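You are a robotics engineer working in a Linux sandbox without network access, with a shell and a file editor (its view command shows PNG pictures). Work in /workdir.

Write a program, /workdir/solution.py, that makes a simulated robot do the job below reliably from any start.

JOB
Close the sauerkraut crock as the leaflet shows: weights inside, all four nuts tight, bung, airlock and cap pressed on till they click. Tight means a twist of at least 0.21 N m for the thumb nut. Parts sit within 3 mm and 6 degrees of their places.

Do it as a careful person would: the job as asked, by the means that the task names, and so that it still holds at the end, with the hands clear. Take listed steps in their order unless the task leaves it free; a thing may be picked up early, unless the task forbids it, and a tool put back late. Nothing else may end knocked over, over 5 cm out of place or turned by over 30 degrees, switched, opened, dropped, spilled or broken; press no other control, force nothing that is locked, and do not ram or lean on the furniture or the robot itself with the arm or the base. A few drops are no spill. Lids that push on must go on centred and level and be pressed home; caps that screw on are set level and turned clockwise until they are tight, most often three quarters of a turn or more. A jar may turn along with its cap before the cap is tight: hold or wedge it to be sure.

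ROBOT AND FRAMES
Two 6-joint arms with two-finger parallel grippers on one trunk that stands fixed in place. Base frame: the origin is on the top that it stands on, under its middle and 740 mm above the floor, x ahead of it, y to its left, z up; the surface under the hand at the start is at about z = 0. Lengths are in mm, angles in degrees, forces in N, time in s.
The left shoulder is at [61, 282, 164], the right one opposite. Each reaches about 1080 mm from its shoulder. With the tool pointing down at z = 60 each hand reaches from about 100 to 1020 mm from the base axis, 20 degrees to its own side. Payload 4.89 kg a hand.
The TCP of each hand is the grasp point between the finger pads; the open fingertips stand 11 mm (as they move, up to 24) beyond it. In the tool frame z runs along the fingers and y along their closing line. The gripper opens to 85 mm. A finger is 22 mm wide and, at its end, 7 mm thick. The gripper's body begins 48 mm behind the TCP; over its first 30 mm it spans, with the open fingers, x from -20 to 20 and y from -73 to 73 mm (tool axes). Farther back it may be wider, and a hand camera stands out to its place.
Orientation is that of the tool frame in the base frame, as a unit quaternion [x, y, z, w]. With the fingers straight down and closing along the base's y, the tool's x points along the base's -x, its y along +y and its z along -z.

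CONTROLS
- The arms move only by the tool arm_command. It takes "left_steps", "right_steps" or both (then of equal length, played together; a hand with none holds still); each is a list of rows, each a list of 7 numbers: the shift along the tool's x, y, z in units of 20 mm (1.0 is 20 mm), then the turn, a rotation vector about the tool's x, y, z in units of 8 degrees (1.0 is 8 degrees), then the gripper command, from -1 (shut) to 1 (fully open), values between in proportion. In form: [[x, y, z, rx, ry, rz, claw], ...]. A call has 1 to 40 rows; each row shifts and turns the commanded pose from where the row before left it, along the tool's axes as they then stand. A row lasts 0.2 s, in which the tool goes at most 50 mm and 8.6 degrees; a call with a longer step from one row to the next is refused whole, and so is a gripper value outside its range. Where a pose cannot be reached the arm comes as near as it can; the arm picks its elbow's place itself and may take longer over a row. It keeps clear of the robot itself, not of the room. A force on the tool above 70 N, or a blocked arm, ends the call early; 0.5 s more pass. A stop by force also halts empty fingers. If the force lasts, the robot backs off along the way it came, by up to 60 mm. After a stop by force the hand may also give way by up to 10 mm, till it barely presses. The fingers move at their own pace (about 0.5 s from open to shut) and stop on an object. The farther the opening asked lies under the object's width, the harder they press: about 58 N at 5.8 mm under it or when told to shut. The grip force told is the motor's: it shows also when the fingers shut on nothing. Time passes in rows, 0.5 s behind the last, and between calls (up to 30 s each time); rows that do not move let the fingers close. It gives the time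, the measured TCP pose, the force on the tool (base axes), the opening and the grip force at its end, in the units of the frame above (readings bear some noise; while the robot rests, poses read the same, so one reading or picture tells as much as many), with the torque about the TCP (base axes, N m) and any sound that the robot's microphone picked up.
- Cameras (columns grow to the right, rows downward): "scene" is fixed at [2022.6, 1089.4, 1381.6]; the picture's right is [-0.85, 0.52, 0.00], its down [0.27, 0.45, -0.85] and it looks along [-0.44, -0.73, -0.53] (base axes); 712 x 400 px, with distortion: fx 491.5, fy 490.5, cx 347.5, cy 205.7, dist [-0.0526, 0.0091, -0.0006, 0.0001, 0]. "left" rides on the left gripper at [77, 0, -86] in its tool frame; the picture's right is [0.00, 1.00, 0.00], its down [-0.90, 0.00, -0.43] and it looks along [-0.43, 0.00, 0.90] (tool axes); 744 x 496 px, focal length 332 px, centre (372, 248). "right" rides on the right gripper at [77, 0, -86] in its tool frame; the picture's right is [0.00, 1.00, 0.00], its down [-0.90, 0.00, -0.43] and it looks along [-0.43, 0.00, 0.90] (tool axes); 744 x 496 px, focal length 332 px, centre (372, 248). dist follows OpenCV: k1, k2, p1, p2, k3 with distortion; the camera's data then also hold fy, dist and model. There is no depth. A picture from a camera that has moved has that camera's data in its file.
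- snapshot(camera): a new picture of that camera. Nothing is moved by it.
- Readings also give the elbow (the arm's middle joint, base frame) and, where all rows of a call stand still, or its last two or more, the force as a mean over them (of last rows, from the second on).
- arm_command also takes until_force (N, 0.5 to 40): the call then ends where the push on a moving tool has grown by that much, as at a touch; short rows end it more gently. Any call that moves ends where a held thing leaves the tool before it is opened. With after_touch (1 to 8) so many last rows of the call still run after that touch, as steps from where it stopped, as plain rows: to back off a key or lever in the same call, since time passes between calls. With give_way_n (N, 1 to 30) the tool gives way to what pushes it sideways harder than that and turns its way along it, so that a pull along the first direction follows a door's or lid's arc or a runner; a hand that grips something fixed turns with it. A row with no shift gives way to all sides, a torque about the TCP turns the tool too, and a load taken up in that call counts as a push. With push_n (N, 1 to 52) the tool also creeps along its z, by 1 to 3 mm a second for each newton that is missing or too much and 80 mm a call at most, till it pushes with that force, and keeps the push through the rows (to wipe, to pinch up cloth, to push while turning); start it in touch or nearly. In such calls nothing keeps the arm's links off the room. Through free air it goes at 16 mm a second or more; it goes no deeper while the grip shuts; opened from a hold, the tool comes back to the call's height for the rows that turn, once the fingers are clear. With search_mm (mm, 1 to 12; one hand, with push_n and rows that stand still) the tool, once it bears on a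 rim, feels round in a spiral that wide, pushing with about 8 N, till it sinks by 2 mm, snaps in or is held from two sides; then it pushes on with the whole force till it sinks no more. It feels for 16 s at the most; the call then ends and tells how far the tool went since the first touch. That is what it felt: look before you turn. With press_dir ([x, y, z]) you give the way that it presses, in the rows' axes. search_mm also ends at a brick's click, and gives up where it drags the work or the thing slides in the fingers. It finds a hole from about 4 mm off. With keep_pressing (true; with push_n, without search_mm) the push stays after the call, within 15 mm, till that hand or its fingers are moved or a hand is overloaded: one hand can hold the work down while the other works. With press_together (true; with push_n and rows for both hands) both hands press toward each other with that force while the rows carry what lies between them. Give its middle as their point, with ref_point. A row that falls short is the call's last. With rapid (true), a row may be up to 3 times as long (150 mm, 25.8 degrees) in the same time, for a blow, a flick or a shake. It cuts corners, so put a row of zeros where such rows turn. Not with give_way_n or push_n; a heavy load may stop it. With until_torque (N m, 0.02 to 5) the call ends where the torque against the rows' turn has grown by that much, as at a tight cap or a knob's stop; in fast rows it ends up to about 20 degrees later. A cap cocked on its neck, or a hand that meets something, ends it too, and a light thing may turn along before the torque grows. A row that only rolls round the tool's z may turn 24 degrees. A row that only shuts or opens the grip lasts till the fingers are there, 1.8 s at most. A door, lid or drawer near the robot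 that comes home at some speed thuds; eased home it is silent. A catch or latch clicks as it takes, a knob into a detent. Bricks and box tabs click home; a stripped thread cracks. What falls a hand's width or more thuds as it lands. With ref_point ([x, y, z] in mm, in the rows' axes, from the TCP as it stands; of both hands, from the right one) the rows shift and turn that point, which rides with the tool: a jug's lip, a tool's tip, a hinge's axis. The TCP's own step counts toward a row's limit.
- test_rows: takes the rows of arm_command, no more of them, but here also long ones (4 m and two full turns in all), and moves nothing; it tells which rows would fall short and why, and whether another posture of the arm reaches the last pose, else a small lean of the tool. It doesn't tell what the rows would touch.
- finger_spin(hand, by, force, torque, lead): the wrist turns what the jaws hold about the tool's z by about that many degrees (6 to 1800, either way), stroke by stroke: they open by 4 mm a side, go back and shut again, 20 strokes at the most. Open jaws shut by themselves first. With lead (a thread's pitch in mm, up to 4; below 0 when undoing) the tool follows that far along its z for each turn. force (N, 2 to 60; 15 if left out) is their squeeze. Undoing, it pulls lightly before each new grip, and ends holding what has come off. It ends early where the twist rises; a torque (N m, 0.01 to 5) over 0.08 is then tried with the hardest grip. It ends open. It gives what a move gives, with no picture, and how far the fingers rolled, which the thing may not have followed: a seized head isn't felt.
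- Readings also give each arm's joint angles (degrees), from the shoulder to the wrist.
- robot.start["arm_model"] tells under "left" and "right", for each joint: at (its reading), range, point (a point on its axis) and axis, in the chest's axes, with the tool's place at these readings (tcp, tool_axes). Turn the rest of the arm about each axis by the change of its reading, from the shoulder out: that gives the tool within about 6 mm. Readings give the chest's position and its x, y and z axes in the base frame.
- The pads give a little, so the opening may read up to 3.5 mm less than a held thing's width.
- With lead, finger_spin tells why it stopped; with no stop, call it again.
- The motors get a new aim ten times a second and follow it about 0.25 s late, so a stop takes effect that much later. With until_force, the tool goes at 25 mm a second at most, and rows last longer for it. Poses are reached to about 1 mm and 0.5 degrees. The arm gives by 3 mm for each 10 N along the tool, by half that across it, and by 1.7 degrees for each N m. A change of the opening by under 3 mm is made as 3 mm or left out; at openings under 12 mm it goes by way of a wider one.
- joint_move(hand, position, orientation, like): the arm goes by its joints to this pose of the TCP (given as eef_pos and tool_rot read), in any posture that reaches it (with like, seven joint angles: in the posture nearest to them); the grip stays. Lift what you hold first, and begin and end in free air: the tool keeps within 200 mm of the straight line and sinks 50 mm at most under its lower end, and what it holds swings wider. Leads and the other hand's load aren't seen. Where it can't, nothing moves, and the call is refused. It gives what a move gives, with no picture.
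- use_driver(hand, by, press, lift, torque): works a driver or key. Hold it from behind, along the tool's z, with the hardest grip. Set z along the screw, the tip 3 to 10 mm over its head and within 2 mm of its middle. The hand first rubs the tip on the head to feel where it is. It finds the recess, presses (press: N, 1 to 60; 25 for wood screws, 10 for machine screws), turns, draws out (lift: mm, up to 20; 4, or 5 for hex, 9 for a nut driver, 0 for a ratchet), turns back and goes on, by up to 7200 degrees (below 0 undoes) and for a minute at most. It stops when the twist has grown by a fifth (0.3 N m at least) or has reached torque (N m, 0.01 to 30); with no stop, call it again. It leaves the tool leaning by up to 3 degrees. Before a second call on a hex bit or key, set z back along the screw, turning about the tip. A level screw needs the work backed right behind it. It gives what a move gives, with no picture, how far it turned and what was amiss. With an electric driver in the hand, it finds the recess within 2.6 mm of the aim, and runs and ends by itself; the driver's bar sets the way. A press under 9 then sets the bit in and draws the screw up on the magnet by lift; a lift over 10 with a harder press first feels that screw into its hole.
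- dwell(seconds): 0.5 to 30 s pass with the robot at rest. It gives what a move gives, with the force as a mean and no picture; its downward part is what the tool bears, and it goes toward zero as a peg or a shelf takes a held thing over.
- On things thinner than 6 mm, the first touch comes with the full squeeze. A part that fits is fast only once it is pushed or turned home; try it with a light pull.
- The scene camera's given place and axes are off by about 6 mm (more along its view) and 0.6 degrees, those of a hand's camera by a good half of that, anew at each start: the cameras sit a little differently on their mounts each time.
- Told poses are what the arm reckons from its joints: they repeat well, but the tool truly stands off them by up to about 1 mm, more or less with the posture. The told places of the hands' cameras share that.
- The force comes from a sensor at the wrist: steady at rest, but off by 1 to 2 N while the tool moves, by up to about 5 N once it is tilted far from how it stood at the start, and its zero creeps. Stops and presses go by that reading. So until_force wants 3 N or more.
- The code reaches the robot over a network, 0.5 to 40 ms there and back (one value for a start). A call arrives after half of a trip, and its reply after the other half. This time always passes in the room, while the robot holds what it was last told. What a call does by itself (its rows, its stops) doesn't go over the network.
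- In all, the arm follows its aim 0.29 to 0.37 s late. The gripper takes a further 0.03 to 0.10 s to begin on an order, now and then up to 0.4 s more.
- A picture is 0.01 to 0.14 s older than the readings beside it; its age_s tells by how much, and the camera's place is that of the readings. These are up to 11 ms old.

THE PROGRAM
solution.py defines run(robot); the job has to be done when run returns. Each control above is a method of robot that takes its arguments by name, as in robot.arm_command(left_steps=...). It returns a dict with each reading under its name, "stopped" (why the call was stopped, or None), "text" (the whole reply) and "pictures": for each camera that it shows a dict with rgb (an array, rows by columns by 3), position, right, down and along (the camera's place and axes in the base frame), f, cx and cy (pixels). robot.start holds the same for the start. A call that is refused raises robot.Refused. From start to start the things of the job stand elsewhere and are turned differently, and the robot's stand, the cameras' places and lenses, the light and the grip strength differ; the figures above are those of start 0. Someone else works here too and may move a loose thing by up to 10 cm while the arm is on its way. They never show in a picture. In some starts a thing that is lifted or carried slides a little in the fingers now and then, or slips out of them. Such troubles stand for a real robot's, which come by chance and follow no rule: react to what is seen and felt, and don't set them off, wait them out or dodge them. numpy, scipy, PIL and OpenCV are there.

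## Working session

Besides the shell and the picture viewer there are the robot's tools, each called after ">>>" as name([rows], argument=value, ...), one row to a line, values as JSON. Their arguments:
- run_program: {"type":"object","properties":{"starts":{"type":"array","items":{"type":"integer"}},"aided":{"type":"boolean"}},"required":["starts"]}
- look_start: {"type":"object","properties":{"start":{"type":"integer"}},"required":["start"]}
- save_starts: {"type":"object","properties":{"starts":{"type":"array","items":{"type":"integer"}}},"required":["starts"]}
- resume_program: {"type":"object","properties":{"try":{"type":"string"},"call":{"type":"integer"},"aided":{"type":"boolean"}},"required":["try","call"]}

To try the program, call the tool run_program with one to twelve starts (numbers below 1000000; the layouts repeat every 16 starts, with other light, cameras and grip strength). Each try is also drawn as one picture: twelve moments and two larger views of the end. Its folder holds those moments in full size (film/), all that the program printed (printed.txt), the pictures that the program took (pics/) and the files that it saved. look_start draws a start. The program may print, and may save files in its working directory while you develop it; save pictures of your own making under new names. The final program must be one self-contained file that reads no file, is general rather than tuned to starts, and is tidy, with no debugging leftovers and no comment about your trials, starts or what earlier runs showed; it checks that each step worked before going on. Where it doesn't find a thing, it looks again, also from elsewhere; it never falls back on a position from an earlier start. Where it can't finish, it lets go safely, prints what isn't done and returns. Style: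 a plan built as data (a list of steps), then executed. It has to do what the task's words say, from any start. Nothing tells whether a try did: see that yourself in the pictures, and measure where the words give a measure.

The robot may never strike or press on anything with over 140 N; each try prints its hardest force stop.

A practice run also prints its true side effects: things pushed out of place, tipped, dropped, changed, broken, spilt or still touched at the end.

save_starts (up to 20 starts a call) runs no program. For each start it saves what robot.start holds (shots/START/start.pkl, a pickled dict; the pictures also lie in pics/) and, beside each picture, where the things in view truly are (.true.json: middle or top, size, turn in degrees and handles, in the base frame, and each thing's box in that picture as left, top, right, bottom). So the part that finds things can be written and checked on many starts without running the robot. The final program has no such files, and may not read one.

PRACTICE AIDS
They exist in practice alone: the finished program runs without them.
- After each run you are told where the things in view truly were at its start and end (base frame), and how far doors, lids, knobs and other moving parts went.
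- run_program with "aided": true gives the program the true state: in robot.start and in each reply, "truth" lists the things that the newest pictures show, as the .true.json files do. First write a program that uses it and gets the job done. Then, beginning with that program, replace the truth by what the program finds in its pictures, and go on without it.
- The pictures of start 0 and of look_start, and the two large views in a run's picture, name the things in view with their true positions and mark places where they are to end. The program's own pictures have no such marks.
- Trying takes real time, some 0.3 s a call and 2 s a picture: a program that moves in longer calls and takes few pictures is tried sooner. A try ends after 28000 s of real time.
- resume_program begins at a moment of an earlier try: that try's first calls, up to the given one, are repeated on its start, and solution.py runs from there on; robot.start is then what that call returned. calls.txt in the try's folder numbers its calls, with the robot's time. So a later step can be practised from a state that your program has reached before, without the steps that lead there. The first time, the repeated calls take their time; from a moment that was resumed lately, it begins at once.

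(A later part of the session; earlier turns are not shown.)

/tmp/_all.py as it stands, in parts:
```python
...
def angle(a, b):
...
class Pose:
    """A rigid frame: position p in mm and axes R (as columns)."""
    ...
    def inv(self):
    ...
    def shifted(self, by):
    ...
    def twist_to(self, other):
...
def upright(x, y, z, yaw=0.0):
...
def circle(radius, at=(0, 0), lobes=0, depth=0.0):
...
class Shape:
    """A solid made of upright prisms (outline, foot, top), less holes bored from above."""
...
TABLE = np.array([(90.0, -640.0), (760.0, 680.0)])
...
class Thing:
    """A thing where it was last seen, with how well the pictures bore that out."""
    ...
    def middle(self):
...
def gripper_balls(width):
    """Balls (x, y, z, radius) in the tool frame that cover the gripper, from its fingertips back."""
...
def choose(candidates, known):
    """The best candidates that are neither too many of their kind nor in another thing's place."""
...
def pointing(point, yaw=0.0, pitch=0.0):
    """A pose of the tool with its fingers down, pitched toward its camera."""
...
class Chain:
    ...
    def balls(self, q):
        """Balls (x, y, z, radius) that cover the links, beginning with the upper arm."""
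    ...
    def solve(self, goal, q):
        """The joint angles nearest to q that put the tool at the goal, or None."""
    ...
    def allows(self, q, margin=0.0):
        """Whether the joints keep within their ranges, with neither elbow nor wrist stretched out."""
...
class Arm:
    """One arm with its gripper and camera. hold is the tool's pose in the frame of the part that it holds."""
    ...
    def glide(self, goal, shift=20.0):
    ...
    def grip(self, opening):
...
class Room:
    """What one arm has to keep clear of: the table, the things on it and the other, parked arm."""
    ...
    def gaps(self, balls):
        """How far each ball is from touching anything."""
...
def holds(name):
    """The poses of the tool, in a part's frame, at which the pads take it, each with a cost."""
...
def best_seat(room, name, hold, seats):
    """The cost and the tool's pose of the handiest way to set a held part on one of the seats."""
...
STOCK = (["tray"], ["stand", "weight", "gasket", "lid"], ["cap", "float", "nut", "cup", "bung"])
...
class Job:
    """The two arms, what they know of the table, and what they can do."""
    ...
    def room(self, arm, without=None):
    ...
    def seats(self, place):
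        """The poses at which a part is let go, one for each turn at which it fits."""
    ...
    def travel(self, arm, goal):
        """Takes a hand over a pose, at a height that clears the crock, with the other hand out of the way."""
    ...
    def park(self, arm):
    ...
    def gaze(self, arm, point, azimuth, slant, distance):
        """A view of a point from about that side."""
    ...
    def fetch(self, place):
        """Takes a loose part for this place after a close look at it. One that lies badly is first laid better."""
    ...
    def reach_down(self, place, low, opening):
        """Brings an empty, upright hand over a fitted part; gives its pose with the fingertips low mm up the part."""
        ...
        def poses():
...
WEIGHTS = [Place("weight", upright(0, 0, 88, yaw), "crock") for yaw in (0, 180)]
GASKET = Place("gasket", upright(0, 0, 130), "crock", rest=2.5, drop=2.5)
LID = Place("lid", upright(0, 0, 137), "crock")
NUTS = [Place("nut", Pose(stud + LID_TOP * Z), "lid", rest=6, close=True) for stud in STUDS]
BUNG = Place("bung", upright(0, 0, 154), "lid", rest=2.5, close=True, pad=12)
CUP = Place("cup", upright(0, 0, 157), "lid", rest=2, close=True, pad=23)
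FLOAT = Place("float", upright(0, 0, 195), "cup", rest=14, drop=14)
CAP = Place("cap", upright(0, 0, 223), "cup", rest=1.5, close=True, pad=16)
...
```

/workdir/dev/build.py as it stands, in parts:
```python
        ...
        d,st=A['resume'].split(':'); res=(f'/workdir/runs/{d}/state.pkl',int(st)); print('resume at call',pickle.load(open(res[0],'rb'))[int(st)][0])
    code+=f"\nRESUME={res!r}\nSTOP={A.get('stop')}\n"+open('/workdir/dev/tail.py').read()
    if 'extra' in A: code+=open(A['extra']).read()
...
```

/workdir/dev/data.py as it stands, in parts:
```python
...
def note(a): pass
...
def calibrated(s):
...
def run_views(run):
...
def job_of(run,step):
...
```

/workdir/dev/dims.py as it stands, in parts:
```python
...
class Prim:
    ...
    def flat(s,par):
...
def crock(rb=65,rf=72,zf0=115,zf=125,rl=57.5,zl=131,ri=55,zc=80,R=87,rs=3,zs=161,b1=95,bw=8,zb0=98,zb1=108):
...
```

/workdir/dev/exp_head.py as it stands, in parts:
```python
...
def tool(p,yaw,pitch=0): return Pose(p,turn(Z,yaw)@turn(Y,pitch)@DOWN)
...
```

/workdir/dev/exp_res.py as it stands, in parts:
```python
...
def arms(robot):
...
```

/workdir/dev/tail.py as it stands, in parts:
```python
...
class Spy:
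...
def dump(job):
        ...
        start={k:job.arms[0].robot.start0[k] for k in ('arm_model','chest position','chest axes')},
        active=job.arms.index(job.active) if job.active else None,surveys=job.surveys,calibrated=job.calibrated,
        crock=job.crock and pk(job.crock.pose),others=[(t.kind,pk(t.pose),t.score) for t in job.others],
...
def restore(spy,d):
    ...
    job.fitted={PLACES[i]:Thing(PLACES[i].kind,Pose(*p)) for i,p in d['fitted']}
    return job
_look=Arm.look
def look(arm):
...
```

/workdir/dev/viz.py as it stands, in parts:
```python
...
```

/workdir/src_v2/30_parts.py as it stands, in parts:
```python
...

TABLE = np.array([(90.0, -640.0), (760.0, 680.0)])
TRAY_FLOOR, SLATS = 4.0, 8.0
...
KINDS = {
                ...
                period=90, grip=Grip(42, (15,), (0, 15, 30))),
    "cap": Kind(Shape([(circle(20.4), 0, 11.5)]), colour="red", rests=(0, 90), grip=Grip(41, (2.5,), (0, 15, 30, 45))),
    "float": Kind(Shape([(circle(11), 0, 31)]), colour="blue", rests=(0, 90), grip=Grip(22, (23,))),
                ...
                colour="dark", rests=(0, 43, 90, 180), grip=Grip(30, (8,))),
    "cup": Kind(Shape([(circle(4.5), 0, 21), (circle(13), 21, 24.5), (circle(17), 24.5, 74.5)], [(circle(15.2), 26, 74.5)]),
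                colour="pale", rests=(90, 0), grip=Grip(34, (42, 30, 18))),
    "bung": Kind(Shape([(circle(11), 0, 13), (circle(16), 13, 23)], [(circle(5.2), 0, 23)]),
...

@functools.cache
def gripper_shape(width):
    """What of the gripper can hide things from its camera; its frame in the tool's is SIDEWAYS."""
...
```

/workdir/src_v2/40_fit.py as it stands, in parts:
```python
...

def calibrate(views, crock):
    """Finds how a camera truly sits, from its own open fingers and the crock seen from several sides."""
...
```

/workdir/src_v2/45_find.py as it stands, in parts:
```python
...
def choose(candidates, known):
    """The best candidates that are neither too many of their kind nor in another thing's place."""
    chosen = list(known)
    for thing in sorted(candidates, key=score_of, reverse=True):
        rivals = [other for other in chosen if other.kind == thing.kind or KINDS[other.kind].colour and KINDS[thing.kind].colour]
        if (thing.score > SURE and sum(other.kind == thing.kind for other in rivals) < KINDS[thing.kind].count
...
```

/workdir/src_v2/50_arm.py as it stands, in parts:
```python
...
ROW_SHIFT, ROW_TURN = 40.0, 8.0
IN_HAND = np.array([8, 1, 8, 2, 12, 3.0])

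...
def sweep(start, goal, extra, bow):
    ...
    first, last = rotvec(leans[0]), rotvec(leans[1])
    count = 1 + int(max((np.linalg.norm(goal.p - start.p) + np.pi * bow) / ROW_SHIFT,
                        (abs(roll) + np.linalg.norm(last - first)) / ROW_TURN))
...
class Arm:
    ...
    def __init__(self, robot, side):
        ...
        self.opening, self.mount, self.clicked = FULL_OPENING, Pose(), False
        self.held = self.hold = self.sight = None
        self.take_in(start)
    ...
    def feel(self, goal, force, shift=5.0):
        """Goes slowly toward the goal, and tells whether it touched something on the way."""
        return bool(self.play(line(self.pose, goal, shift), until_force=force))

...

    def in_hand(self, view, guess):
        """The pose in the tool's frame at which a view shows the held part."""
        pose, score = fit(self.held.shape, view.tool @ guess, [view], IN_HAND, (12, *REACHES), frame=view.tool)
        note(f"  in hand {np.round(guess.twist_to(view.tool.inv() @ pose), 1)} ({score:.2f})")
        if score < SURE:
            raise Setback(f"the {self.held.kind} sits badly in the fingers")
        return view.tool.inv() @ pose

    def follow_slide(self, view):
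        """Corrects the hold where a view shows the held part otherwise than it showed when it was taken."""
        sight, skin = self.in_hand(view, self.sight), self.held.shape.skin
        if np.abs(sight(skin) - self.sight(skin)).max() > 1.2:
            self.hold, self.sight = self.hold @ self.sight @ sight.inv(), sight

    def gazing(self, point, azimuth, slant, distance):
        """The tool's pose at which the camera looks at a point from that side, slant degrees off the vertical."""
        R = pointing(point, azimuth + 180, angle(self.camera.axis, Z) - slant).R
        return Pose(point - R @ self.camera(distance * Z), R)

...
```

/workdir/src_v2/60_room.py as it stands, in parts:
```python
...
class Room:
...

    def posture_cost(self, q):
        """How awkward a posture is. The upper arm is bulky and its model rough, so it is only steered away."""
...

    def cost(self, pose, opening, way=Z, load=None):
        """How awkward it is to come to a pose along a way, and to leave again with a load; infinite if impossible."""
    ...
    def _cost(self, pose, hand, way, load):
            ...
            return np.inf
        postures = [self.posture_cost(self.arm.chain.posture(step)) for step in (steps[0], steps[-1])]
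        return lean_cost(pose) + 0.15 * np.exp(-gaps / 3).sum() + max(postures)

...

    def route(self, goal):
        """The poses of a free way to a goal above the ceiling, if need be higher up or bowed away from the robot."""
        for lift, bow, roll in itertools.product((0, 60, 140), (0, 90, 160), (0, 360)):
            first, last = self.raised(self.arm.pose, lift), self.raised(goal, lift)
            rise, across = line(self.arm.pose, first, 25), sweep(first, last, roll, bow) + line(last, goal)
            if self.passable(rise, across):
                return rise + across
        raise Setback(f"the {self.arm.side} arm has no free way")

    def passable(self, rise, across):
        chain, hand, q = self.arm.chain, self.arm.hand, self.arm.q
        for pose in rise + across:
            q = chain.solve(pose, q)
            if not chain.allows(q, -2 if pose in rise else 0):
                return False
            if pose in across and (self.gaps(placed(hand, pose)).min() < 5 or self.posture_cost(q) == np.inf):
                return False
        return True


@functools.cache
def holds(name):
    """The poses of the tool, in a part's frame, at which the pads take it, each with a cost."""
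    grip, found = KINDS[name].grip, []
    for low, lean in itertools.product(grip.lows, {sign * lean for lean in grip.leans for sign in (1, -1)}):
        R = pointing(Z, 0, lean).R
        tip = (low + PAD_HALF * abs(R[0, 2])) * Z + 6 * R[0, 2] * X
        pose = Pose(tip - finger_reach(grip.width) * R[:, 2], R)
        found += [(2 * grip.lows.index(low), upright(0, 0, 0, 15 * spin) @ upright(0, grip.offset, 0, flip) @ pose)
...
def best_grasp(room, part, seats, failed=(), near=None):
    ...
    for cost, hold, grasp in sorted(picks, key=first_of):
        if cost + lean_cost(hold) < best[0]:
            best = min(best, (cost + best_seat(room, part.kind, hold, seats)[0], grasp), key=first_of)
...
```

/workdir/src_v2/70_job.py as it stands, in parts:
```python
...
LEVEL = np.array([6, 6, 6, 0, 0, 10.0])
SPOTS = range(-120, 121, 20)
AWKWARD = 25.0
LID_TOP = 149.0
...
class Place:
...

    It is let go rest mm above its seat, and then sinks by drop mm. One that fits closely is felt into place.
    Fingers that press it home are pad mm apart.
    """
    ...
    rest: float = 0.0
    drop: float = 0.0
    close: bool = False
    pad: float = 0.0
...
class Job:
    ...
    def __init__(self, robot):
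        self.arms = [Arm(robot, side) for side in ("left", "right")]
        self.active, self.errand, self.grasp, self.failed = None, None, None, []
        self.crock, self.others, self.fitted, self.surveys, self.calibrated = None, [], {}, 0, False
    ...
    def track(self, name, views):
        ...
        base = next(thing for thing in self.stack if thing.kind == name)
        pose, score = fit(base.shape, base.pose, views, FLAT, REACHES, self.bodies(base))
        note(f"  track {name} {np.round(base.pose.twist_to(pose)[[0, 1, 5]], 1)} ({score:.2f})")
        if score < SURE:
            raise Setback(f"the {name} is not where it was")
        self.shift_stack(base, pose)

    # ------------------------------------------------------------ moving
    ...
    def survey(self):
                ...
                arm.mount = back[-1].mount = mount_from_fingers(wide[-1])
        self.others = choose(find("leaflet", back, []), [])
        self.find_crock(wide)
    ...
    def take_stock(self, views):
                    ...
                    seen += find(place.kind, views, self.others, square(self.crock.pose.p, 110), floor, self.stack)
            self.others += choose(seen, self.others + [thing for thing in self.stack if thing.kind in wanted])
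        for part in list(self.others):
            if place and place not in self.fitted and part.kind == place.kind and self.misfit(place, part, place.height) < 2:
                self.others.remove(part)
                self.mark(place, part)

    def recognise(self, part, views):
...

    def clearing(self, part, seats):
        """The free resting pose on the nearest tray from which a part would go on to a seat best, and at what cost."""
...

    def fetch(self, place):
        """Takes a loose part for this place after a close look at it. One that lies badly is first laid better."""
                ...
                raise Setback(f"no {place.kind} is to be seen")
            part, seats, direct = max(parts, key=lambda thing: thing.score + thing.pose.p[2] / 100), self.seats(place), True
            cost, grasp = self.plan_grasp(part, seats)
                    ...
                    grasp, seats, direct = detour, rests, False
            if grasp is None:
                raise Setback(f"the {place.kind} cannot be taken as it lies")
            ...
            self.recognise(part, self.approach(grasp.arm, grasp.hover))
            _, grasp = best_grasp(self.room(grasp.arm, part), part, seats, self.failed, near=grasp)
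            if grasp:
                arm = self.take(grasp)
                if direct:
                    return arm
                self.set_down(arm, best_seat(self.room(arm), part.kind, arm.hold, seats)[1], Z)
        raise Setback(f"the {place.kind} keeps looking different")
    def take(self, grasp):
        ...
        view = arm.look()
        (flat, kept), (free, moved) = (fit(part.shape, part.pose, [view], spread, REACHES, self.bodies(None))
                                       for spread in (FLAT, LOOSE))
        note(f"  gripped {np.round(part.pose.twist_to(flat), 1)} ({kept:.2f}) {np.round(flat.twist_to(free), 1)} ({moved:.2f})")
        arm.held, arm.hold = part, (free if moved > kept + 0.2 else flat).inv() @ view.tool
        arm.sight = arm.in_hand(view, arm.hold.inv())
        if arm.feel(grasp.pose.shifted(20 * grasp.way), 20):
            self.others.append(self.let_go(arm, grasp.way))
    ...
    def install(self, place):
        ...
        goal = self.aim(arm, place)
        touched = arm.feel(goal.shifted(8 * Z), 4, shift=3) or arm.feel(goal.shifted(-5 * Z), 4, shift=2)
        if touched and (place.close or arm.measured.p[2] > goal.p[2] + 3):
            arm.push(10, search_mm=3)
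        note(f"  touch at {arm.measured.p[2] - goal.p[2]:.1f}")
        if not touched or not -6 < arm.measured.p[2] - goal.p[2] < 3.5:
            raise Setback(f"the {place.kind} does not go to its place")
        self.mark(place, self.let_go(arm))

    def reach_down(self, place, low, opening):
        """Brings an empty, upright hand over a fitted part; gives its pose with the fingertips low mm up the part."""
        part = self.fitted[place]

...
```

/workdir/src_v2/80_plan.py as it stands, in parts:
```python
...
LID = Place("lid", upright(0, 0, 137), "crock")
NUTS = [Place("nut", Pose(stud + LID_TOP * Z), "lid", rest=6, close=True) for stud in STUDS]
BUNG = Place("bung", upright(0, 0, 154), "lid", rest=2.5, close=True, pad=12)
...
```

```bash
cd /workdir; python3 - <<'E'
import re
def sub(f,a,b,n=1):
    s=open('src/'+f).read(); assert s.count(a)>=1,(f,a); open('src/'+f,'w').write(s.replace(a,b) if n==0 else s.replace(a,b,n))
sub('30_parts.py','''Kind(Shape([(circle(4.5), 0, 21), (circle(13), 21, 24.5), (circle(17), 24.5, 74.5)], [(circle(15.2), 26, 74.5)]),
''','''Kind(Shape([(circle(4.8), 0, 23.5), (circle(13.5), 23.5, 26), (circle(16.8), 26, 49), (circle(16.8), 50.4, 76)],
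                      [(circle(14.7), 27, 76)]),
''')
sub('30_parts.py','TABLE = np.array([(90.0, -640.0), (760.0, 680.0)])','TABLE = np.array([(250.0, -640.0), (760.0, 680.0)])\nBACK_OF_TABLE = np.array([(90.0, -400.0), (400.0, 400.0)])')
sub('70_job.py','find("leaflet", back, [])','find("leaflet", back, [], BACK_OF_TABLE)')
sub('45_find.py','''    chosen = list(known)
    for thing in sorted(candidates, key=score_of, reverse=True):
''','''    def merit(thing):
        away = min((gap(thing, home) for home in known if home.kind in ("tray", "crock")), default=0.0)
        return thing.score - max(0.0, away - 200) / 1000

    chosen = list(known)
    for thing in sorted(candidates, key=merit, reverse=True):
''')
sub('45_find.py','''"""The best candidates that are neither too many of their kind nor in another thing's place."""''',
 '''"""The likeliest candidates that are neither too many of their kind nor in another thing's place."""''')
sub('70_job.py','[thing for thing in self.stack if thing.kind in wanted])','[thing for thing in self.stack if thing.kind in ("crock", *wanted)])')
# holds
sub('40_fit.py','''def calibrate(views''','''def plainest(plain, free):
    """Of two fits, the one with fewer freedoms, unless the other is clearly better."""
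    return free if free[1] > plain[1] + 0.2 else plain


def calibrate(views''')
sub('50_arm.py','''    def in_hand(self, view, guess):
        """The pose in the tool's frame at which a view shows the held part."""
        pose, score = fit(self.held.shape, view.tool @ guess, [view], IN_HAND, (12, *REACHES), frame=view.tool)
        note(f"  in hand {np.round(guess.twist_to(view.tool.inv() @ pose), 1)} ({score:.2f})")
        if score < SURE:
            raise Setback(f"the {self.held.kind} sits badly in the fingers")
        return view.tool.inv() @ pose

    def follow_slide(self, view):
        """Corrects the hold where a view shows the held part otherwise than it showed when it was taken."""
        sight, skin = self.in_hand(view, self.sight), self.held.shape.skin
        if np.abs(sight(skin) - self.sight(skin)).max() > 1.2:
            self.hold, self.sight = self.hold @ self.sight @ sight.inv(), sight
''','''    def follow_slide(self, view):
        """Corrects the hold by how a view shows the held part, which may have slid down or along the pads."""
        guess = view.tool @ self.hold.inv()
        pose, score = plainest(*(fit(self.held.shape, guess, [view], spread, (12, *REACHES), frame=frame)
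                                 for spread, frame in ((SINKING, Pose()), (IN_HAND, view.tool))))
        note(f"  in hand {np.round(self.hold.inv().twist_to(view.tool.inv() @ pose), 1)} ({score:.2f})")
        if score < SURE:
            raise Setback(f"the {self.held.kind} sits badly in the fingers")
        self.hold = pose.inv() @ view.tool
''')
sub('50_arm.py','IN_HAND = np.array([8, 1, 8, 2, 12, 3.0])','SINKING = np.array([0, 0, 10, 0, 0, 0.0])\nIN_HAND = np.array([8, 1, 8, 2, 12, 3.0])')
sub('50_arm.py','self.held = self.hold = self.sight = None','self.held = self.hold = None')
sub('50_arm.py','''        return bool(self.play(line(self.pose, goal, shift), until_force=force))''','''        self.pose = self.measured
        return bool(self.play(line(self.pose, goal, shift), until_force=force))''')
sub('70_job.py','''        (flat, kept), (free, moved) = (fit(part.shape, part.pose, [view], spread, REACHES, self.bodies(None))
                                       for spread in (FLAT, LOOSE))
        note(f"  gripped {np.round(part.pose.twist_to(flat), 1)} ({kept:.2f}) {np.round(flat.twist_to(free), 1)} ({moved:.2f})")
        arm.held, arm.hold = part, (free if moved > kept + 0.2 else flat).inv() @ view.tool
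        arm.sight = arm.in_hand(view, arm.hold.inv())
''','''        pose, score = plainest(*(fit(part.shape, part.pose, [view], spread, REACHES, self.bodies(None)) for spread in (FLAT, LOOSE)))
        note(f"  gripped {np.round(part.pose.twist_to(pose), 1)} ({score:.2f})")
        arm.held, arm.hold = part, pose.inv() @ view.tool
''')
sub('70_job.py','''        touched = arm.feel(goal.shifted(8 * Z), 4, shift=3) or arm.feel(goal.shifted(-5 * Z), 4, shift=2)
        if touched and (place.close or arm.measured.p[2] > goal.p[2] + 3):
            arm.push(10, search_mm=3)
        note(f"  touch at {arm.measured.p[2] - goal.p[2]:.1f}")
        if not touched or not -6 < arm.measured.p[2] - goal.p[2] < 3.5:
            raise Setback(f"the {place.kind} does not go to its place")
''','''        touched = arm.feel(goal.shifted(8 * Z), 4, shift=3) or arm.feel(goal.shifted(-5 * Z), 4, shift=2)
        note(f"  touch at {arm.measured.p - goal.p}")
        if touched and place.close:
            arm.push(10)
        note(f"  pushed to {arm.measured.p[2] - goal.p[2]:.1f}")
        if touched and arm.measured.p[2] > goal.p[2] + place.proud - 0.5:
            arm.push(10, search_mm=3)
            note(f"  searched to {arm.measured.p - goal.p}")
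        if not touched or not -6 < arm.measured.p[2] - goal.p[2] < place.proud:
            raise Setback(f"the {place.kind} does not go to its place")
''')
sub('70_job.py','''    It is let go rest mm above its seat, and then sinks by drop mm. One that fits closely is felt into place.
''','''    It is let go rest mm above its seat, or at most proud mm higher, and then sinks by drop mm.
    One that fits closely is pushed in first.
''')
sub('70_job.py','''    drop: float = 0.0
''','''    proud: float = 3.5
    drop: float = 0.0
''')
sub('80_plan.py','rest=6, close=True','rest=6, proud=2.2, close=True')
sub('70_job.py','''        pose, score = fit(base.shape, base.pose, views, FLAT, REACHES, self.bodies(base))
        note(f"  track {name} {np.round(base.pose.twist_to(pose)[[0, 1, 5]], 1)} ({score:.2f})")
        if score < SURE:
            raise Setback(f"the {name} is not where it was")
        self.shift_stack(base, pose)
''','''        fits = [fit(base.shape, base.pose, views, FLAT, REACHES, self.bodies(base))]
        if fits[0][1] < CLEAR and not KINDS[name].colour:
            fits += [fit(base.shape, seen.pose, views, FLAT, REACHES, self.bodies(base))
                     for seen in find(name, views, self.others, square(base.pose.p, 200), base.pose.p[2])]
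        pose, score = max(fits, key=operator.itemgetter(1))
        note(f"  track {name} {np.round(base.pose.twist_to(pose)[[0, 1, 5]], 1)} ({score:.2f}) {len(fits)}")
        if score < SURE:
            raise Setback(f"the {name} is not where it was")
        self.shift_stack(base, pose)
''')
E
grep -n "track" runs/019_start*/trace.txt | sed 's/.*track //' | awk '{k=$1; s=$NF; gsub(/[()]/,"",s); n[k]++; if(!(k in mn)||s<mn[k])mn[k]=s; if(s>mx[k])mx[k]=s; if (s<0.45) lo[k]++} END{for(k in n) print k,n[k],mn[k],mx[k],lo[k]}'; cat dev/t_cup.py
```

```text
crock 56 0.57 0.78 
lid 135 0.17 0.69 10
cup 20 0.41 0.88 1
from data import *
import time
job=job_of(sys.argv[1],11); cup=[t for t in job.others if t.kind=='cup'][0]; print(cup.middle,cup.pose.axis)
for arm in job.arms:
    room=job.room(arm,cup); out=[]
    for extra,hold in holds('cup'):
        pose=cup.pose@hold
        if angle(pose.axis,-Z)>62: continue
        q=arm.chain.posture(pose)
        if q is None: continue
        g=room.gaps(arm.chain.balls(q)); h=room.gaps(placed(gripper_balls(44),pose)).min()
        if h>0: out.append((round(g[:11].min()),round(g[11:].min()),round(angle(pose.axis,-Z)),round(angle(hold.axis,-Z)),extra,round(h),round(room.cost(pose,44,-pose.axis),1),round(q[0]),round(q[1])))
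    print(arm.side,'upper,lower,lean,hold,extra,hand,cost,q0,q1'); 
    for o in sorted(out,reverse=True)[:8]: print('  ',o)
t=time.time(); print(job.plan_grasp(cup,job.seats(CUP))[0],time.time()-t); later,rest=job.clearing(cup,job.seats(CUP)); print(later,rest.p,rest.axis,time.time()-t)
print(job.plan_grasp(cup,[rest@upright(0,0,0,y) for y in range(0,360,15)])[0],time.time()-t)
```

```bash
cd /workdir/dev; export OMP_NUM_THREADS=1; cat > t_resurvey.py <<'E'
from data import *
import re,time
for run,step in (('019_start5',11),('019_start9',10),('019_start13',11)):
    R=run_views(run); job=job_of(run,step); ks=sorted(R)
    # surveys: runs of 10 views with sides L L R R L L L R R R
    L={int(m[1]):m[2] for m in (re.match(r'(\d+) snap (\w)',l) for l in open(f'/workdir/runs/{run}/trace.txt')) if m}
    s=''.join(L[k] for k in ks)
    for m in re.finditer('llrrlllrrr',s):
        K=ks[m.start():m.end()]; V=[R[k]() for k in K]; V=[V[1],V[3]]+V[4:]
        known=[t for t in job.others if t.kind in('leaflet','tray','stand')]+job.stack
        c=find('cup',V,known)
        print(run,K[0],[(t.middle[:2].round().tolist(),round(t.score,2)) for t in sorted(c,key=score_of)[::-1][:4]],flush=True)
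E
python3 -W ignore t_resurvey.py
```

```text
019_start5 2 [([777.0, 567.0], 0.41), ([560.0, 454.0], 0.41), ([740.0, 518.0], 0.29), ([765.0, 80.0], 0.22)]
019_start5 437 [([558.0, 451.0], 0.42), ([333.0, 223.0], 0.24), ([293.0, -32.0], 0.22), ([751.0, -474.0], 0.19)]
019_start5 470 [([560.0, 454.0], 0.55), ([307.0, 65.0], 0.27), ([290.0, -39.0], 0.23), ([334.0, 221.0], 0.21)]
019_start5 495 [([559.0, 453.0], 0.5), ([774.0, 571.0], 0.4), ([738.0, 519.0], 0.3), ([333.0, 230.0], 0.25)]
019_start5 585 [([300.0, -274.0], 0.27), ([334.0, 223.0], 0.25), ([290.0, -27.0], 0.24), ([765.0, 157.0], 0.2)]
019_start5 610 [([334.0, 224.0], 0.26), ([247.0, 511.0], 0.23), ([307.0, 65.0], 0.23), ([291.0, -39.0], 0.21)]
019_start5 635 [([777.0, 571.0], 0.41), ([332.0, 230.0], 0.25), ([767.0, 243.0], 0.2), ([291.0, -34.0], 0.19)]
019_start5 660 [([333.0, 223.0], 0.25), ([295.0, -275.0], 0.25), ([290.0, -27.0], 0.24), ([251.0, -351.0], 0.2)]
019_start9 2 [([533.0, 474.0], 0.48), ([760.0, 514.0], 0.27), ([769.0, 562.0], 0.23), ([519.0, 440.0], 0.2)]
019_start9 155 [([529.0, 471.0], 0.51), ([378.0, 307.0], 0.33), ([769.0, -524.0], 0.27), ([750.0, -491.0], 0.24)]
019_start9 222 [([530.0, 472.0], 0.55), ([763.0, 97.0], 0.31), ([768.0, -538.0], 0.31), ([383.0, 310.0], 0.24)]
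019_start9 290 [([528.0, 471.0], 0.57), ([723.0, 522.0], 0.36), ([755.0, 549.0], 0.32), ([380.0, 307.0], 0.28)]
019_start9 484 [([528.0, 471.0], 0.52), ([378.0, 308.0], 0.35), ([768.0, -525.0], 0.27), ([750.0, -492.0], 0.24)]
019_start9 551 [([531.0, 473.0], 0.54), ([768.0, -517.0], 0.31), ([763.0, 92.0], 0.28), ([247.0, -103.0], 0.23)]
019_start9 626 [([760.0, 574.0], 0.35), ([359.0, 304.0], 0.27), ([244.0, 522.0], 0.24), ([339.0, 187.0], 0.21)]
019_start9 687 [([769.0, -525.0], 0.27), ([364.0, 335.0], 0.25), ([750.0, -492.0], 0.25), ([343.0, 194.0], 0.21)]
019_start13 2 [([525.0, 366.0], 0.56), ([771.0, -601.0], 0.32), ([667.0, 687.0], 0.28), ([762.0, 470.0], 0.24)]
019_start13 154 [([524.0, 361.0], 0.56), ([670.0, 672.0], 0.41), ([685.0, 673.0], 0.34), ([768.0, -629.0], 0.27)]
019_start13 478 [([523.0, 366.0], 0.53), ([762.0, 312.0], 0.23), ([234.0, 589.0], 0.18), ([762.0, 157.0], 0.17)]
```

```bash
cd /workdir/dev; export OMP_NUM_THREADS=1; cat > t_plan.py <<'E'
import os
exec(open('/workdir/dev/data.py').read())
import time
class Fake:
    def __init__(s,n): s.start=pickle.load(open(f'/workdir/shots/{n}/start.pkl','rb'))
def things_of(s):
    f=f'/tmp/cache/things2_{s}.pkl'
    if not os.path.exists(f):
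        V,T=calibrated(s); known=[]
        for names in (['leaflet'],['crock'],*STOCK):
            W=[v for v in V if (v.tag=='leaflet')==(names==['leaflet']) and (v.tag!='near' or 'cup' in names)]
            known+=choose([c for name in names for c in find(name,W,known,BACK_OF_TABLE if name=='leaflet' else TABLE)],known)
        pickle.dump([(t.kind,t.pose.p,t.pose.R,t.score) for t in known],open(f,'wb'))
    return [Thing(k,Pose(p,R),sc) for k,p,R,sc in pickle.load(open(f,'rb'))]
WORST={}; PH=['']
def follow(arm,poses):
    for p in poses:
        q=arm.chain.solve(p,arm.q)
        assert arm.chain.allows(q,-2),(q,p.p)
        arm.q=q
        WORST[PH[0]]=min(WORST.get(PH[0],0),LEAF.gaps(arm.chain.balls(q))[:11].min())
    arm.pose=arm.measured=poses[-1]
def worst():
    s=' '.join(f'{k}{v:.0f}' for k,v in WORST.items() if v<-1); WORST.clear(); return s and f'[{s}]'
Arm.follow=follow
Arm.look=lambda arm:None
Arm.feel=lambda arm,goal,force,shift=5: arm.glide(goal.shifted(4*Z*(shift==3)))
Arm.grip=lambda arm,w:None
if __name__=='__main__':
  for s in map(int,sys.argv[1:]):
    job=Job(Fake(s)); TH=things_of(s); t0=time.time(); PH[0]='s'
    LEAF=Room(job.arms[0],job.arms[1],[t for t in TH if t.kind=='leaflet'],0); LEAF.other=np.array([[0,0,1e4,1.]])
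    job.others=[t for t in TH if t.kind=='leaflet']
    for a in job.arms:
        for p in (pointing((420,220*a.sign,400),0,45),pointing((500,290*a.sign,410),0,12)): job.travel(a,p)
        job.park(a)
    job.crock=[t for t in TH if t.kind=='crock'][0]; job.others=[t for t in TH if t.kind!='crock']
    out=[]; PH[0]='w'
    for arm in job.arms:
        for side,slant,dist in ((170, 42, 320), (110, 30, 270), (45, 42, 320)): job.gaze(arm,job.crock.pose(90*Z),arm.sign*side,slant,dist)
    out.append(worst())
    def approach(arm,pose): arm.width=85; PH[0]='t'; job.travel(arm,pose); PH[0]='a'; arm.glide(pose)
    job.approach=approach; job.recognise=lambda *a:None; job.track=lambda *a:None
    def take(g):
        PH[0]='g'
        a,part=g.arm,g.part; a.glide(g.hover); a.glide(g.pose); a.held,a.hold=part,part.pose.inv()@g.pose; a.width=KINDS[part.kind].grip.width; job.others.remove(part); a.glide(g.hover)
        txt.append(f'{a.side[0]}'+(f'{angle(g.pose.axis,-Z):.0f}' if angle(g.pose.axis,-Z)>7 else '')+(f'z{a.hold.p[2]:.0f}' if part.kind=='cup' else '')); return a
    job.take=take
    for place in [*WEIGHTS,GASKET,LID,*NUTS,BUNG,CUP,FLOAT,CAP]:
        txt=[]
        try:
            a=job.fetch(place)
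            c2,pose=best_seat(job.room(a),place.kind,a.hold,job.seats(place))
            hover=pose.shifted((job.top+14-(pose@a.hold.inv()).p[2])*Z); PH[0]='c'
            job.travel(a,hover.shifted(40*Z-35*hover.R[:,0])); PH[0]='p'; a.glide(hover); a.glide(pose); a.held=None; a.glide(pose.shifted(70*Z))
            job.fitted[place]=part=Thing(place.kind,job.crock.pose@place.seat); PH[0]='i'; a.width=85
            for side in (165,75): job.gaze(a,part.middle,a.sign*side,30,190)
            if place.close: job.reach_down(place,8 if place.kind=='nut' else part.shape.bounds[1,2],place.pad or 40)
        except Setback as e:
            txt.append(f'!!{e}')
            for a in job.arms: a.held=None
            job.fitted[place]=Thing(place.kind,job.crock.pose@place.seat)
        out.append(f'{place.kind[:3]} {">".join(txt)}'+(f'/{angle(pose.axis,-Z):.0f}' if angle(pose.axis,-Z)>7 else '')+worst())
    print(s,'|'.join(out),f'{time.time()-t0:.0f}s',flush=True)
E
(python3 -W ignore t_plan.py 0 5 9 11 12 7 15 13 > /tmp/p1.txt 2>&1 &) ; timeout 570 python3 -W ignore t_plan.py 1 2 3 4 6 8 10 14 > /tmp/p2.txt 2>&1; cat /tmp/p1.txt /tmp/p2.txt
```

```text
0 |wei r|wei l|gas r|lid r|nut r15/15|nut l30/30[t-11 a-8 g-8 c-13]|nut l15/15|nut r15/15|bun l|cup l45z66/45[t-16 a-4 g-4 c-14]|flo r30/30|cap l15/15[t-11 a-8 g-3 c-12] 44s
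5 |wei r|wei l|gas r|lid r|nut r|nut r|nut r|nut r15/15|bun r23/45|cup l47z66/45[t-24 c-18]|flo r30/30|cap l15/15[t-15 a-8 g-5 c-16] 40s
9 |wei r|wei l|gas r|lid r|nut r30/30|nut r|nut l15/15|nut r28/15|bun l|cup l60z68/30[t-50 a-15 g-36 c-49]|flo l15/15|cap r45/45[g-14] 73s
11 |wei r|wei l|gas r|lid r|nut r15/15|nut l30/30[g-9]|nut l30/30|nut l|bun l|cup l33z63/60[t-12 a-26 g-37 c-23]|flo r30/30|cap l30/30[a-6 g-25 c-2] 106s
12 |wei r|wei r|gas r|lid r|nut r30/30[g-6]|nut r|nut l|nut r|bun l|cup l33z39/60[t-26 a-24 g-19 c-26]|flo l15/15|cap l30/30[t-27 a-14 g-13 c-27] 82s
1 |wei r|wei r|gas r|lid r|nut l|nut l|nut l|nut l|bun l|cup lz65|flo l|cap l 52s
2 |wei l|wei r|gas r|lid r|nut l|nut l|nut l|nut l|bun l|cup l47z66/45|flo l|cap l 39s
3 |wei r|wei l|gas r|lid r|nut l|nut l|nut l|nut r15/15|bun l|cup l30z39/60|flo l|cap l 40s
4 |wei r15/15|wei l|gas r|lid r|nut l|nut l|nut l|nut r15/15|bun l|cup l45z66/45|flo l|cap l 40s
6 |wei r|wei r|gas r|lid r|nut l|nut l|nut l|nut r15/15|bun l|cup r30z63/60|flo l|cap l 41s
8 |wei r|wei r|gas r|lid r|nut r|nut r|nut l|nut l|bun l|cup l45z66/45|flo l|cap l 41s
10 |wei r|wei r|gas r|lid r|nut l|nut l|nut l|nut l15/15|bun l|cup l45z66/45|flo l|cap l 41s
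14 |wei r|wei r|gas r|lid r|nut l|nut l|nut l|nut l|bun l|cup l45z66/45|flo l|cap l 41s
```

```bash
cd /workdir; cat /tmp/p1.txt | tail -3; ls runs/019_start9 | head -20; grep -n "leaflet" runs/019_start9/trace.txt | cut -c1-120; grep -n "leaflet" runs/019_start5/trace.txt | cut -c1-120;  grep -n "leaflet" runs/019_start0/trace.txt | cut -c1-120
```

```text
11 |wei r|wei l|gas r|lid r|nut r15/15|nut l30/30[g-9]|nut l30/30|nut l|bun l|cup l33z63/60[t-12 a-26 g-37 c-23]|flo r30/30|cap l30/30[a-6 g-25 c-2] 106s
12 |wei r|wei r|gas r|lid r|nut r30/30[g-6]|nut r|nut l|nut r|bun l|cup l33z39/60[t-26 a-24 g-19 c-26]|flo l15/15|cap l30/30[t-27 a-14 g-13 c-27] 82s
7 |wei r|wei r|gas r|lid r|nut l|nut l[g-2]|nut l[a-2 g-6]|nut l15/15[g-5]|bun l|cup l30z63/60|flo l[a-4 g-4 c-3]|cap l[t-5 a-6 g-5 c-6] 43s
calls.txt
film
film.png
pics
printed.txt
solution.py
state.pkl
trace.txt
views.pkl
14:      T crock leaflet [201.0, 101.0, 133.0] yaw 96.0 tilt 0 z [0.0, 265.0]
50:   S leaflet [204.2  99.7  -0. ] yaw 6 tilt 0 0.62
871:      T crock leaflet [257.0, 143.0, 136.0] yaw 78.0 tilt 2 z [0.0, 272.0]
889:      T crock leaflet [252.0, 143.0, 133.0] yaw 78.0 tilt 0 z [0.0, 265.0]
15:      T crock leaflet [182.0, 44.0, 133.0] yaw 90.0 tilt 0 z [0.0, 265.0]
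50:   S leaflet [183.9  42.    0. ] yaw 0 tilt 0 0.66
309:      T crock leaflet [187.0, 45.0, 133.0] yaw 89.0 tilt 0 z [0.0, 265.0]
704:      T crock leaflet [225.0, 59.0, 133.0] yaw 79.0 tilt 0 z [0.0, 265.0]
16:      T crock leaflet [201.0, 46.0, 133.0] yaw 96.0 tilt 0 z [0.0, 265.0]
50:   S leaflet [201.9  45.2  -0. ] yaw 6 tilt 0 0.70
414:      T crock leaflet [207.0, 41.0, 133.0] yaw 95.0 tilt 0 z [0.0, 265.0]
561:      T crock leaflet [216.0, 42.0, 133.0] yaw 93.0 tilt 0 z [0.0, 265.0]
808:      T crock leaflet [232.0, 47.0, 133.0] yaw 89.0 tilt 0 z [0.0, 265.0]
```

```bash
cd /workdir; python3 - <<'E'
import re
def sub(f,a,b,n=1):
    s=open('src/'+f).read(); assert s.count(a)>=1,(f,a); open('src/'+f,'w').write(s.replace(a,b) if n==0 else s.replace(a,b,n))
def between(f,a,b,new):
    s=open('src/'+f).read(); i=s.index(a); j=s.index(b,i); open('src/'+f,'w').write(s[:i]+new+s[j:])
between('60_room.py','    def posture_cost','    def cost(','''    def crowding(self, q):
        """How close a posture comes to things. The upper arm's model is rough, so it is only steered away."""
        upper, lower = np.split(self.gaps(self.arm.chain.balls(q)), [Chain.UPPER_ARM])
        return (max(0.0, 6 - upper.min()) / 4) ** 2 if lower.min() > 0 else np.inf

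    def posture_cost(self, pose):
        q = self.arm.chain.posture(pose)
        return np.inf if q is None else self.crowding(q) + (q[5] / 140) ** 4 + (30 / q[2]) ** 2

''')
sub('60_room.py','''        postures = [self.posture_cost(self.arm.chain.posture(step)) for step in (steps[0], steps[-1])]
        return lean_cost(pose) + 0.15 * np.exp(-gaps / 3).sum() + max(postures)''','''        return lean_cost(pose) + 0.15 * np.exp(-gaps / 3).sum() + max(map(self.posture_cost, (steps[0], steps[-1])))''')
between('60_room.py','    def route(','@functools.cache\ndef holds','''    def route(self, goal):
        """The poses of the freest way to a goal above the ceiling, if need be higher up or bowed."""
        best = np.inf, None
        for lift, bow, roll in itertools.product((0, 80, 160), (0, -90, -180, 90, 160), (0, 360)):
            first, last = self.raised(self.arm.pose, lift), self.raised(goal, lift)
            rise, across = line(self.arm.pose, first, 25), sweep(first, last, roll, bow) + line(last, goal)
            best = min(best, (self.route_cost(rise, across, best[0]), rise + across), key=first_of)
            if best[0] < 1:
                break
        if best[0] == np.inf:
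            raise Setback(f"the {self.arm.side} arm has no free way")
        return best[1]

    def route_cost(self, rise, across, limit):
        """How close the arm comes to things on a way; infinite if it is blocked or no better than the limit."""
        chain, hand, q, cost = self.arm.chain, self.arm.hand, self.arm.q, 0.0
        for pose in rise + across:
            q = chain.solve(pose, q)
            if not chain.allows(q, -2 if pose in rise else 0):
                return np.inf
            if pose in across:
                cost = max(cost, self.crowding(q))
                if cost > limit - 1 or self.gaps(placed(hand, pose)).min() < 5:
                    return np.inf
        return cost


''')
sub('60_room.py','''        if cost + lean_cost(hold) < best[0]:''','''        if cost + min(lean_cost(seat @ hold) for seat in seats) < best[0]:''')
sub('50_arm.py','np.pi * bow)','np.pi * abs(bow))')
sub('30_parts.py','grip=Grip(41, (2.5,), (0, 15, 30, 45))','grip=Grip(41, (2.5,))')
sub('30_parts.py','grip=Grip(34, (42, 30, 18))','grip=Grip(34, (42, 30, 18), (0, 15, 30, 45, 60, 90, 120, 135, 150))')
between('70_job.py','    def clearing(','    def fetch(','''    def plan_detour(self, part, seats):
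        """The cost, the grasp and the poses for first laying a part down better, where the lid has left room."""
        tilt = max(rest for rest in KINDS[part.kind].rests if rest <= min(90, part.pose.tilt + 15))
        spot = self.taken_from["lid"]
        rests = [lying(part.shape, tilt, azimuth, spot, spot[2]) for azimuth in range(0, 360, 45 if tilt else 360)]
        onward = [(self.plan_grasp(Thing(part.kind, rest), seats)[0], rest) for rest in rests]
        plans = []
        for later, rest in sorted(onward, key=first_of)[:3]:
            poses = [rest @ upright(0, 0, 0, yaw) for yaw in range(0, 360, 15)]
            first, grasp = self.plan_grasp(part, poses)
            plans.append((first + later + DETOUR, grasp, poses))
        return min(plans, key=first_of)

''')
between('70_job.py','''            part, seats, direct = max(''','''            if grasp is None:''','''            part, seats = max(parts, key=lambda thing: thing.score + thing.pose.p[2] / 100), self.seats(place)
            plans = [(*self.plan_grasp(part, seats), seats)]
            if plans[0][0] > AWKWARD and KINDS[part.kind].colour:
                plans.append(self.plan_detour(part, seats))
            note(f"  costs {[round(float(plan[0]), 1) for plan in plans]}")
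            _, grasp, goals = min(plans, key=first_of)
''')
sub('70_job.py','''part, seats, self.failed, near=grasp)
            if grasp:
                arm = self.take(grasp)
                if direct:
                    return arm
                self.set_down(arm, best_seat(self.room(arm), part.kind, arm.hold, seats)[1], Z)''','''part, goals, self.failed, near=grasp)
            if grasp:
                arm = self.take(grasp)
                if goals is seats:
                    return arm
                self.set_down(arm, best_seat(self.room(arm), part.kind, arm.hold, goals)[1], Z)''')
sub('70_job.py','''        self.others.remove(part)
        view = arm.look()''','''        self.others.remove(part)
        self.taken_from.setdefault(part.kind, part.pose.p)
        view = arm.look()''')
sub('70_job.py','''SPOTS = range(-120, 121, 20)
AWKWARD = 25.0''','''AWKWARD, DETOUR = 18.0, 4.0''')
sub('70_job.py','''self.active, self.errand, self.grasp, self.failed = None, None, None, []''','''self.active, self.errand, self.grasp, self.failed, self.taken_from = None, None, None, [], {}''')
s=open('dev/t_plan.py').read()
s=s.replace("job.others.remove(part); a.glide","job.others.remove(part); job.taken_from.setdefault(part.kind,part.pose.p); a.glide")
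open('dev/t_plan.py','w').write(s)
s=open('dev/tail.py').read()
s=s.replace("calibrated=job.calibrated,","calibrated=job.calibrated,taken=job.taken_from,").replace("    return job\n","    job.taken_from=d.get('taken') or {'lid':[p[0] for k,p,sc in pickle.load(open(RESUME[0],'rb'))[1][1]['others'] if k=='lid'][0]}\n    return job\n")
open('dev/tail.py','w').write(s)
E
cd dev; export OMP_NUM_THREADS=1; (timeout 560 python3 -W ignore t_plan.py 9 5 0 > /tmp/p1.txt 2>&1 &) ; timeout 570 python3 -W ignore t_plan.py 11 12 7 > /tmp/p2.txt 2>&1; cat /tmp/p1.txt /tmp/p2.txt
```

```text
9 |wei r|wei l|gas r|lid r|nut r30/30|nut r|nut l15/15|nut r28/15|bun l|cup l60z68/30[t-49 a-15 g-36 c-49]|flo l15/15|cap r60/60[g-6] 98s
5 |wei r|wei l|gas r|lid r|nut r|nut l|nut r|nut r15/15|bun r23/45|cup l47z66/45[t-16 c-14]|flo r30/30|cap l30/30[t-14 a-2 g-2 c-14] 46s
0 |wei r|wei l|gas r|lid r|nut r15/15|nut l45/45[t-10 a-3 g-4 c-11]|nut l15/15|nut r15/15|bun l|cup l45z66/45[t-13 a-4 g-4 c-12]|flo r30/30|cap l30/30[t-11 a-2 g-3 c-11] 47s
13 |wei r|wei r|gas r|lid r|nut l|nut l|nut r|nut l|bun r38/30|cup l30z63/60|flo l|cap l 50s
11 |wei r|wei l|gas r|lid r|nut r15/15|nut l30/30[g-9]|nut l30/30|nut l|bun l|cup l33z63/60[t-12 a-26 g-37 c-23]|flo r30/30|cap l45/45[a-4 g-24] 115s
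12 |wei r|wei r|gas r|lid r|nut r30/30[g-6]|nut r|nut l|nut r|bun l|cup l33z39/60[t-26 a-24 g-19 c-26]|flo l15/15|cap l45/45[t-26 a-10 g-10 c-26] 92s
7 |wei r|wei r|gas r|lid r|nut l|nut l15/15|nut l30/30[t-3 c-4]|nut l45/45[t-3 c-4]|bun l|cup l30z63/60|flo l15/15|cap l15/15[t-4 c-4] 51s
```

```bash
cd /workdir/dev; export OMP_NUM_THREADS=1; cat > t_p2.py <<'E'
import sys
s=int(sys.argv[1]); kind=sys.argv[2]
exec(open('t_plan.py').read().split("if __name__")[0])
job=Job(Fake(s)); TH=things_of(s); job.crock=[t for t in TH if t.kind=='crock'][0]
order=[*WEIGHTS,GASKET,LID,*NUTS,BUNG,CUP,FLOAT,CAP]; place=[p for p in order if p.kind==kind][0]; done=order[:order.index(place)]
job.fitted={p:Thing(p.kind,job.crock.pose@p.seat) for p in done}
job.others=[t for t in TH if t.kind!='crock' and t.kind not in [p.kind for p in done]]; job.taken_from['lid']=[t for t in TH if t.kind=='lid'][0].pose.p
for a in job.arms: a.pose=a.measured=pointing((290,310*a.sign,650)); a.q=a.chain.posture(a.pose); a.parked=a.bulk
part=[t for t in job.others if t.kind==kind][0]; print('part',part.middle,part.pose.axis,'lid',job.taken_from['lid'])
for arm in job.arms:
    room=job.room(arm,part); out=[]
    for extra,hold in holds(kind):
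        pose=part.pose@hold
        if angle(pose.axis,-Z)>62: continue
        h=room.gaps(placed(gripper_balls(round(KINDS[kind].grip.opening)),pose)).min()
        if h<0: continue
        q=arm.chain.posture(pose); q2=arm.chain.posture(room.raised(pose.shifted(-70*pose.axis),30))
        if q is None: continue
        g=room.gaps(arm.chain.balls(q)); g2=room.gaps(arm.chain.balls(q2)) if q2 is not None else np.full(40,-99)
        out.append((round(min(room.cost(pose,KINDS[kind].grip.opening,w) for w in (-pose.axis,Z)),1),round(g[:11].min()),round(g2[:11].min()),round(g[11:].min()),round(angle(pose.axis,-Z)),round(angle(hold.axis,-Z)),q[:3].round().tolist(),q2 is not None and q2[:3].round().tolist()))
    print(arm.side,'cost,upper,upper raised,lower,lean,hold,q')
    for o in sorted(out)[:3]+sorted(out,key=lambda o:-o[1])[:3]: print('  ',*o)
t=time.time(); c,g=job.plan_grasp(part,job.seats(place)); print(c,time.time()-t); d=job.plan_detour(part,job.seats(place)); print(d[0],time.time()-t)
room=job.room(g.arm,part); q=g.arm.q; out=[]
for p in room.route(room.raised(g.hover)):
    q=g.arm.chain.solve(p,q); out.append(f'{p.p.round()}{q[:2].round()}{room.gaps(g.arm.chain.balls(q))[:11].min():.0f}')
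print(*out[::2])
E
python3 -W ignore t_p2.py 5 cup > /tmp/p1.txt 2>&1 & python3 -W ignore t_p2.py 9 cup; wait; cat /tmp/p1.txt
```

```text
part [530.6 473.2  20.8] [-0.7  0.7 -0. ] lid [ 621.1 -150.2    4. ]
left cost,upper,upper raised,lower,lean,hold,q
   117.1 -36 -14 82 60 30 [-55.0, 21.0, 141.0] [-65.0, -11.0, 125.0]
   119.7 -37 -11 125 47 135 [0.0, 31.0, 106.0] [4.0, 19.0, 84.0]
   121.0 -37 -11 125 47 135 [0.0, 31.0, 106.0] [4.0, 19.0, 84.0]
   187.3 -35 -48 191 15 90 [-25.0, 19.0, 115.0] [-25.0, 7.0, 94.0]
   187.0 -35 -48 191 15 90 [-25.0, 19.0, 115.0] [-25.0, 7.0, 94.0]
   117.1 -36 -14 82 60 30 [-55.0, 21.0, 141.0] [-65.0, -11.0, 125.0]
right cost,upper,upper raised,lower,lean,hold,q
120.17359186777354 3.581873893737793
152.41500364548938 41.28963232040405
[290. 310. 650.][ -6. -15.]27 [282. 329. 627.][-17. -23.]12 [276. 347. 604.][-32. -29.]-19 [273. 366. 582.][-49. -34.]-45 [274. 384. 559.][-66. -38.]-34 [281. 403. 536.][-76. -39.]-15 [293. 422. 513.][-80. -39.]-7 [312. 440. 491.][-80. -38.]-6 [336. 459. 468.][-77. -35.]-8 [366. 478. 445.][-74. -32.]-9 [401. 496. 422.][-71. -27.]-10 [438. 515. 400.][-68. -22.]-8 [477. 533. 377.][-65. -15.]-15 [477. 533. 313.][-65. -14.]-15 [477. 533. 249.][-65. -11.]-15
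part [557.1 456.4  20.8] [-0.9  0.4 -0. ] lid [ 623.  -114.9    4. ]
left cost,upper,upper raised,lower,lean,hold,q
   7.3 2 7 124 47 45 [-45.0, 20.0, 144.0] [-54.0, -19.0, 130.0]
   7.8 2 7 124 47 45 [-45.0, 20.0, 144.0] [-54.0, -19.0, 130.0]
   8.8 8 1 38 60 30 [-49.0, 40.0, 152.0] [-63.0, -29.0, 146.0]
   8.8 8 1 38 60 30 [-49.0, 40.0, 152.0] [-63.0, -29.0, 146.0]
   9.5 8 15 56 61 30 [-49.0, 35.0, 148.0] [-61.0, -22.0, 139.0]
   9.0 4 4 33 60 30 [-47.0, 41.0, 150.0] [-60.0, -26.0, 146.0]
right cost,upper,upper raised,lower,lean,hold,q
12.631298698593271 4.106628179550171
28.670765544786253 43.233158826828
[290. 310. 650.][ -6. -15.]27 [351. 326. 627.][-11. -15.]15 [410. 343. 605.][-14. -13.]5 [462. 359. 582.][-17. -11.]-2 [505. 375. 559.][-20. -10.]-8 [538. 392. 536.][-22.  -9.]-12 [560. 408. 514.][-25.  -9.]-15 [569. 425. 491.][-29. -10.]-16 [567. 441. 468.][-33. -12.]-16 [556. 457. 445.][-38. -15.]-14 [537. 474. 423.][-44. -18.]-11 [513. 490. 400.][-50. -21.]-4 [501. 498. 357.][-54. -22.]1 [501. 498. 293.][-54. -21.]4 [501. 498. 229.][-54. -17.]11
```

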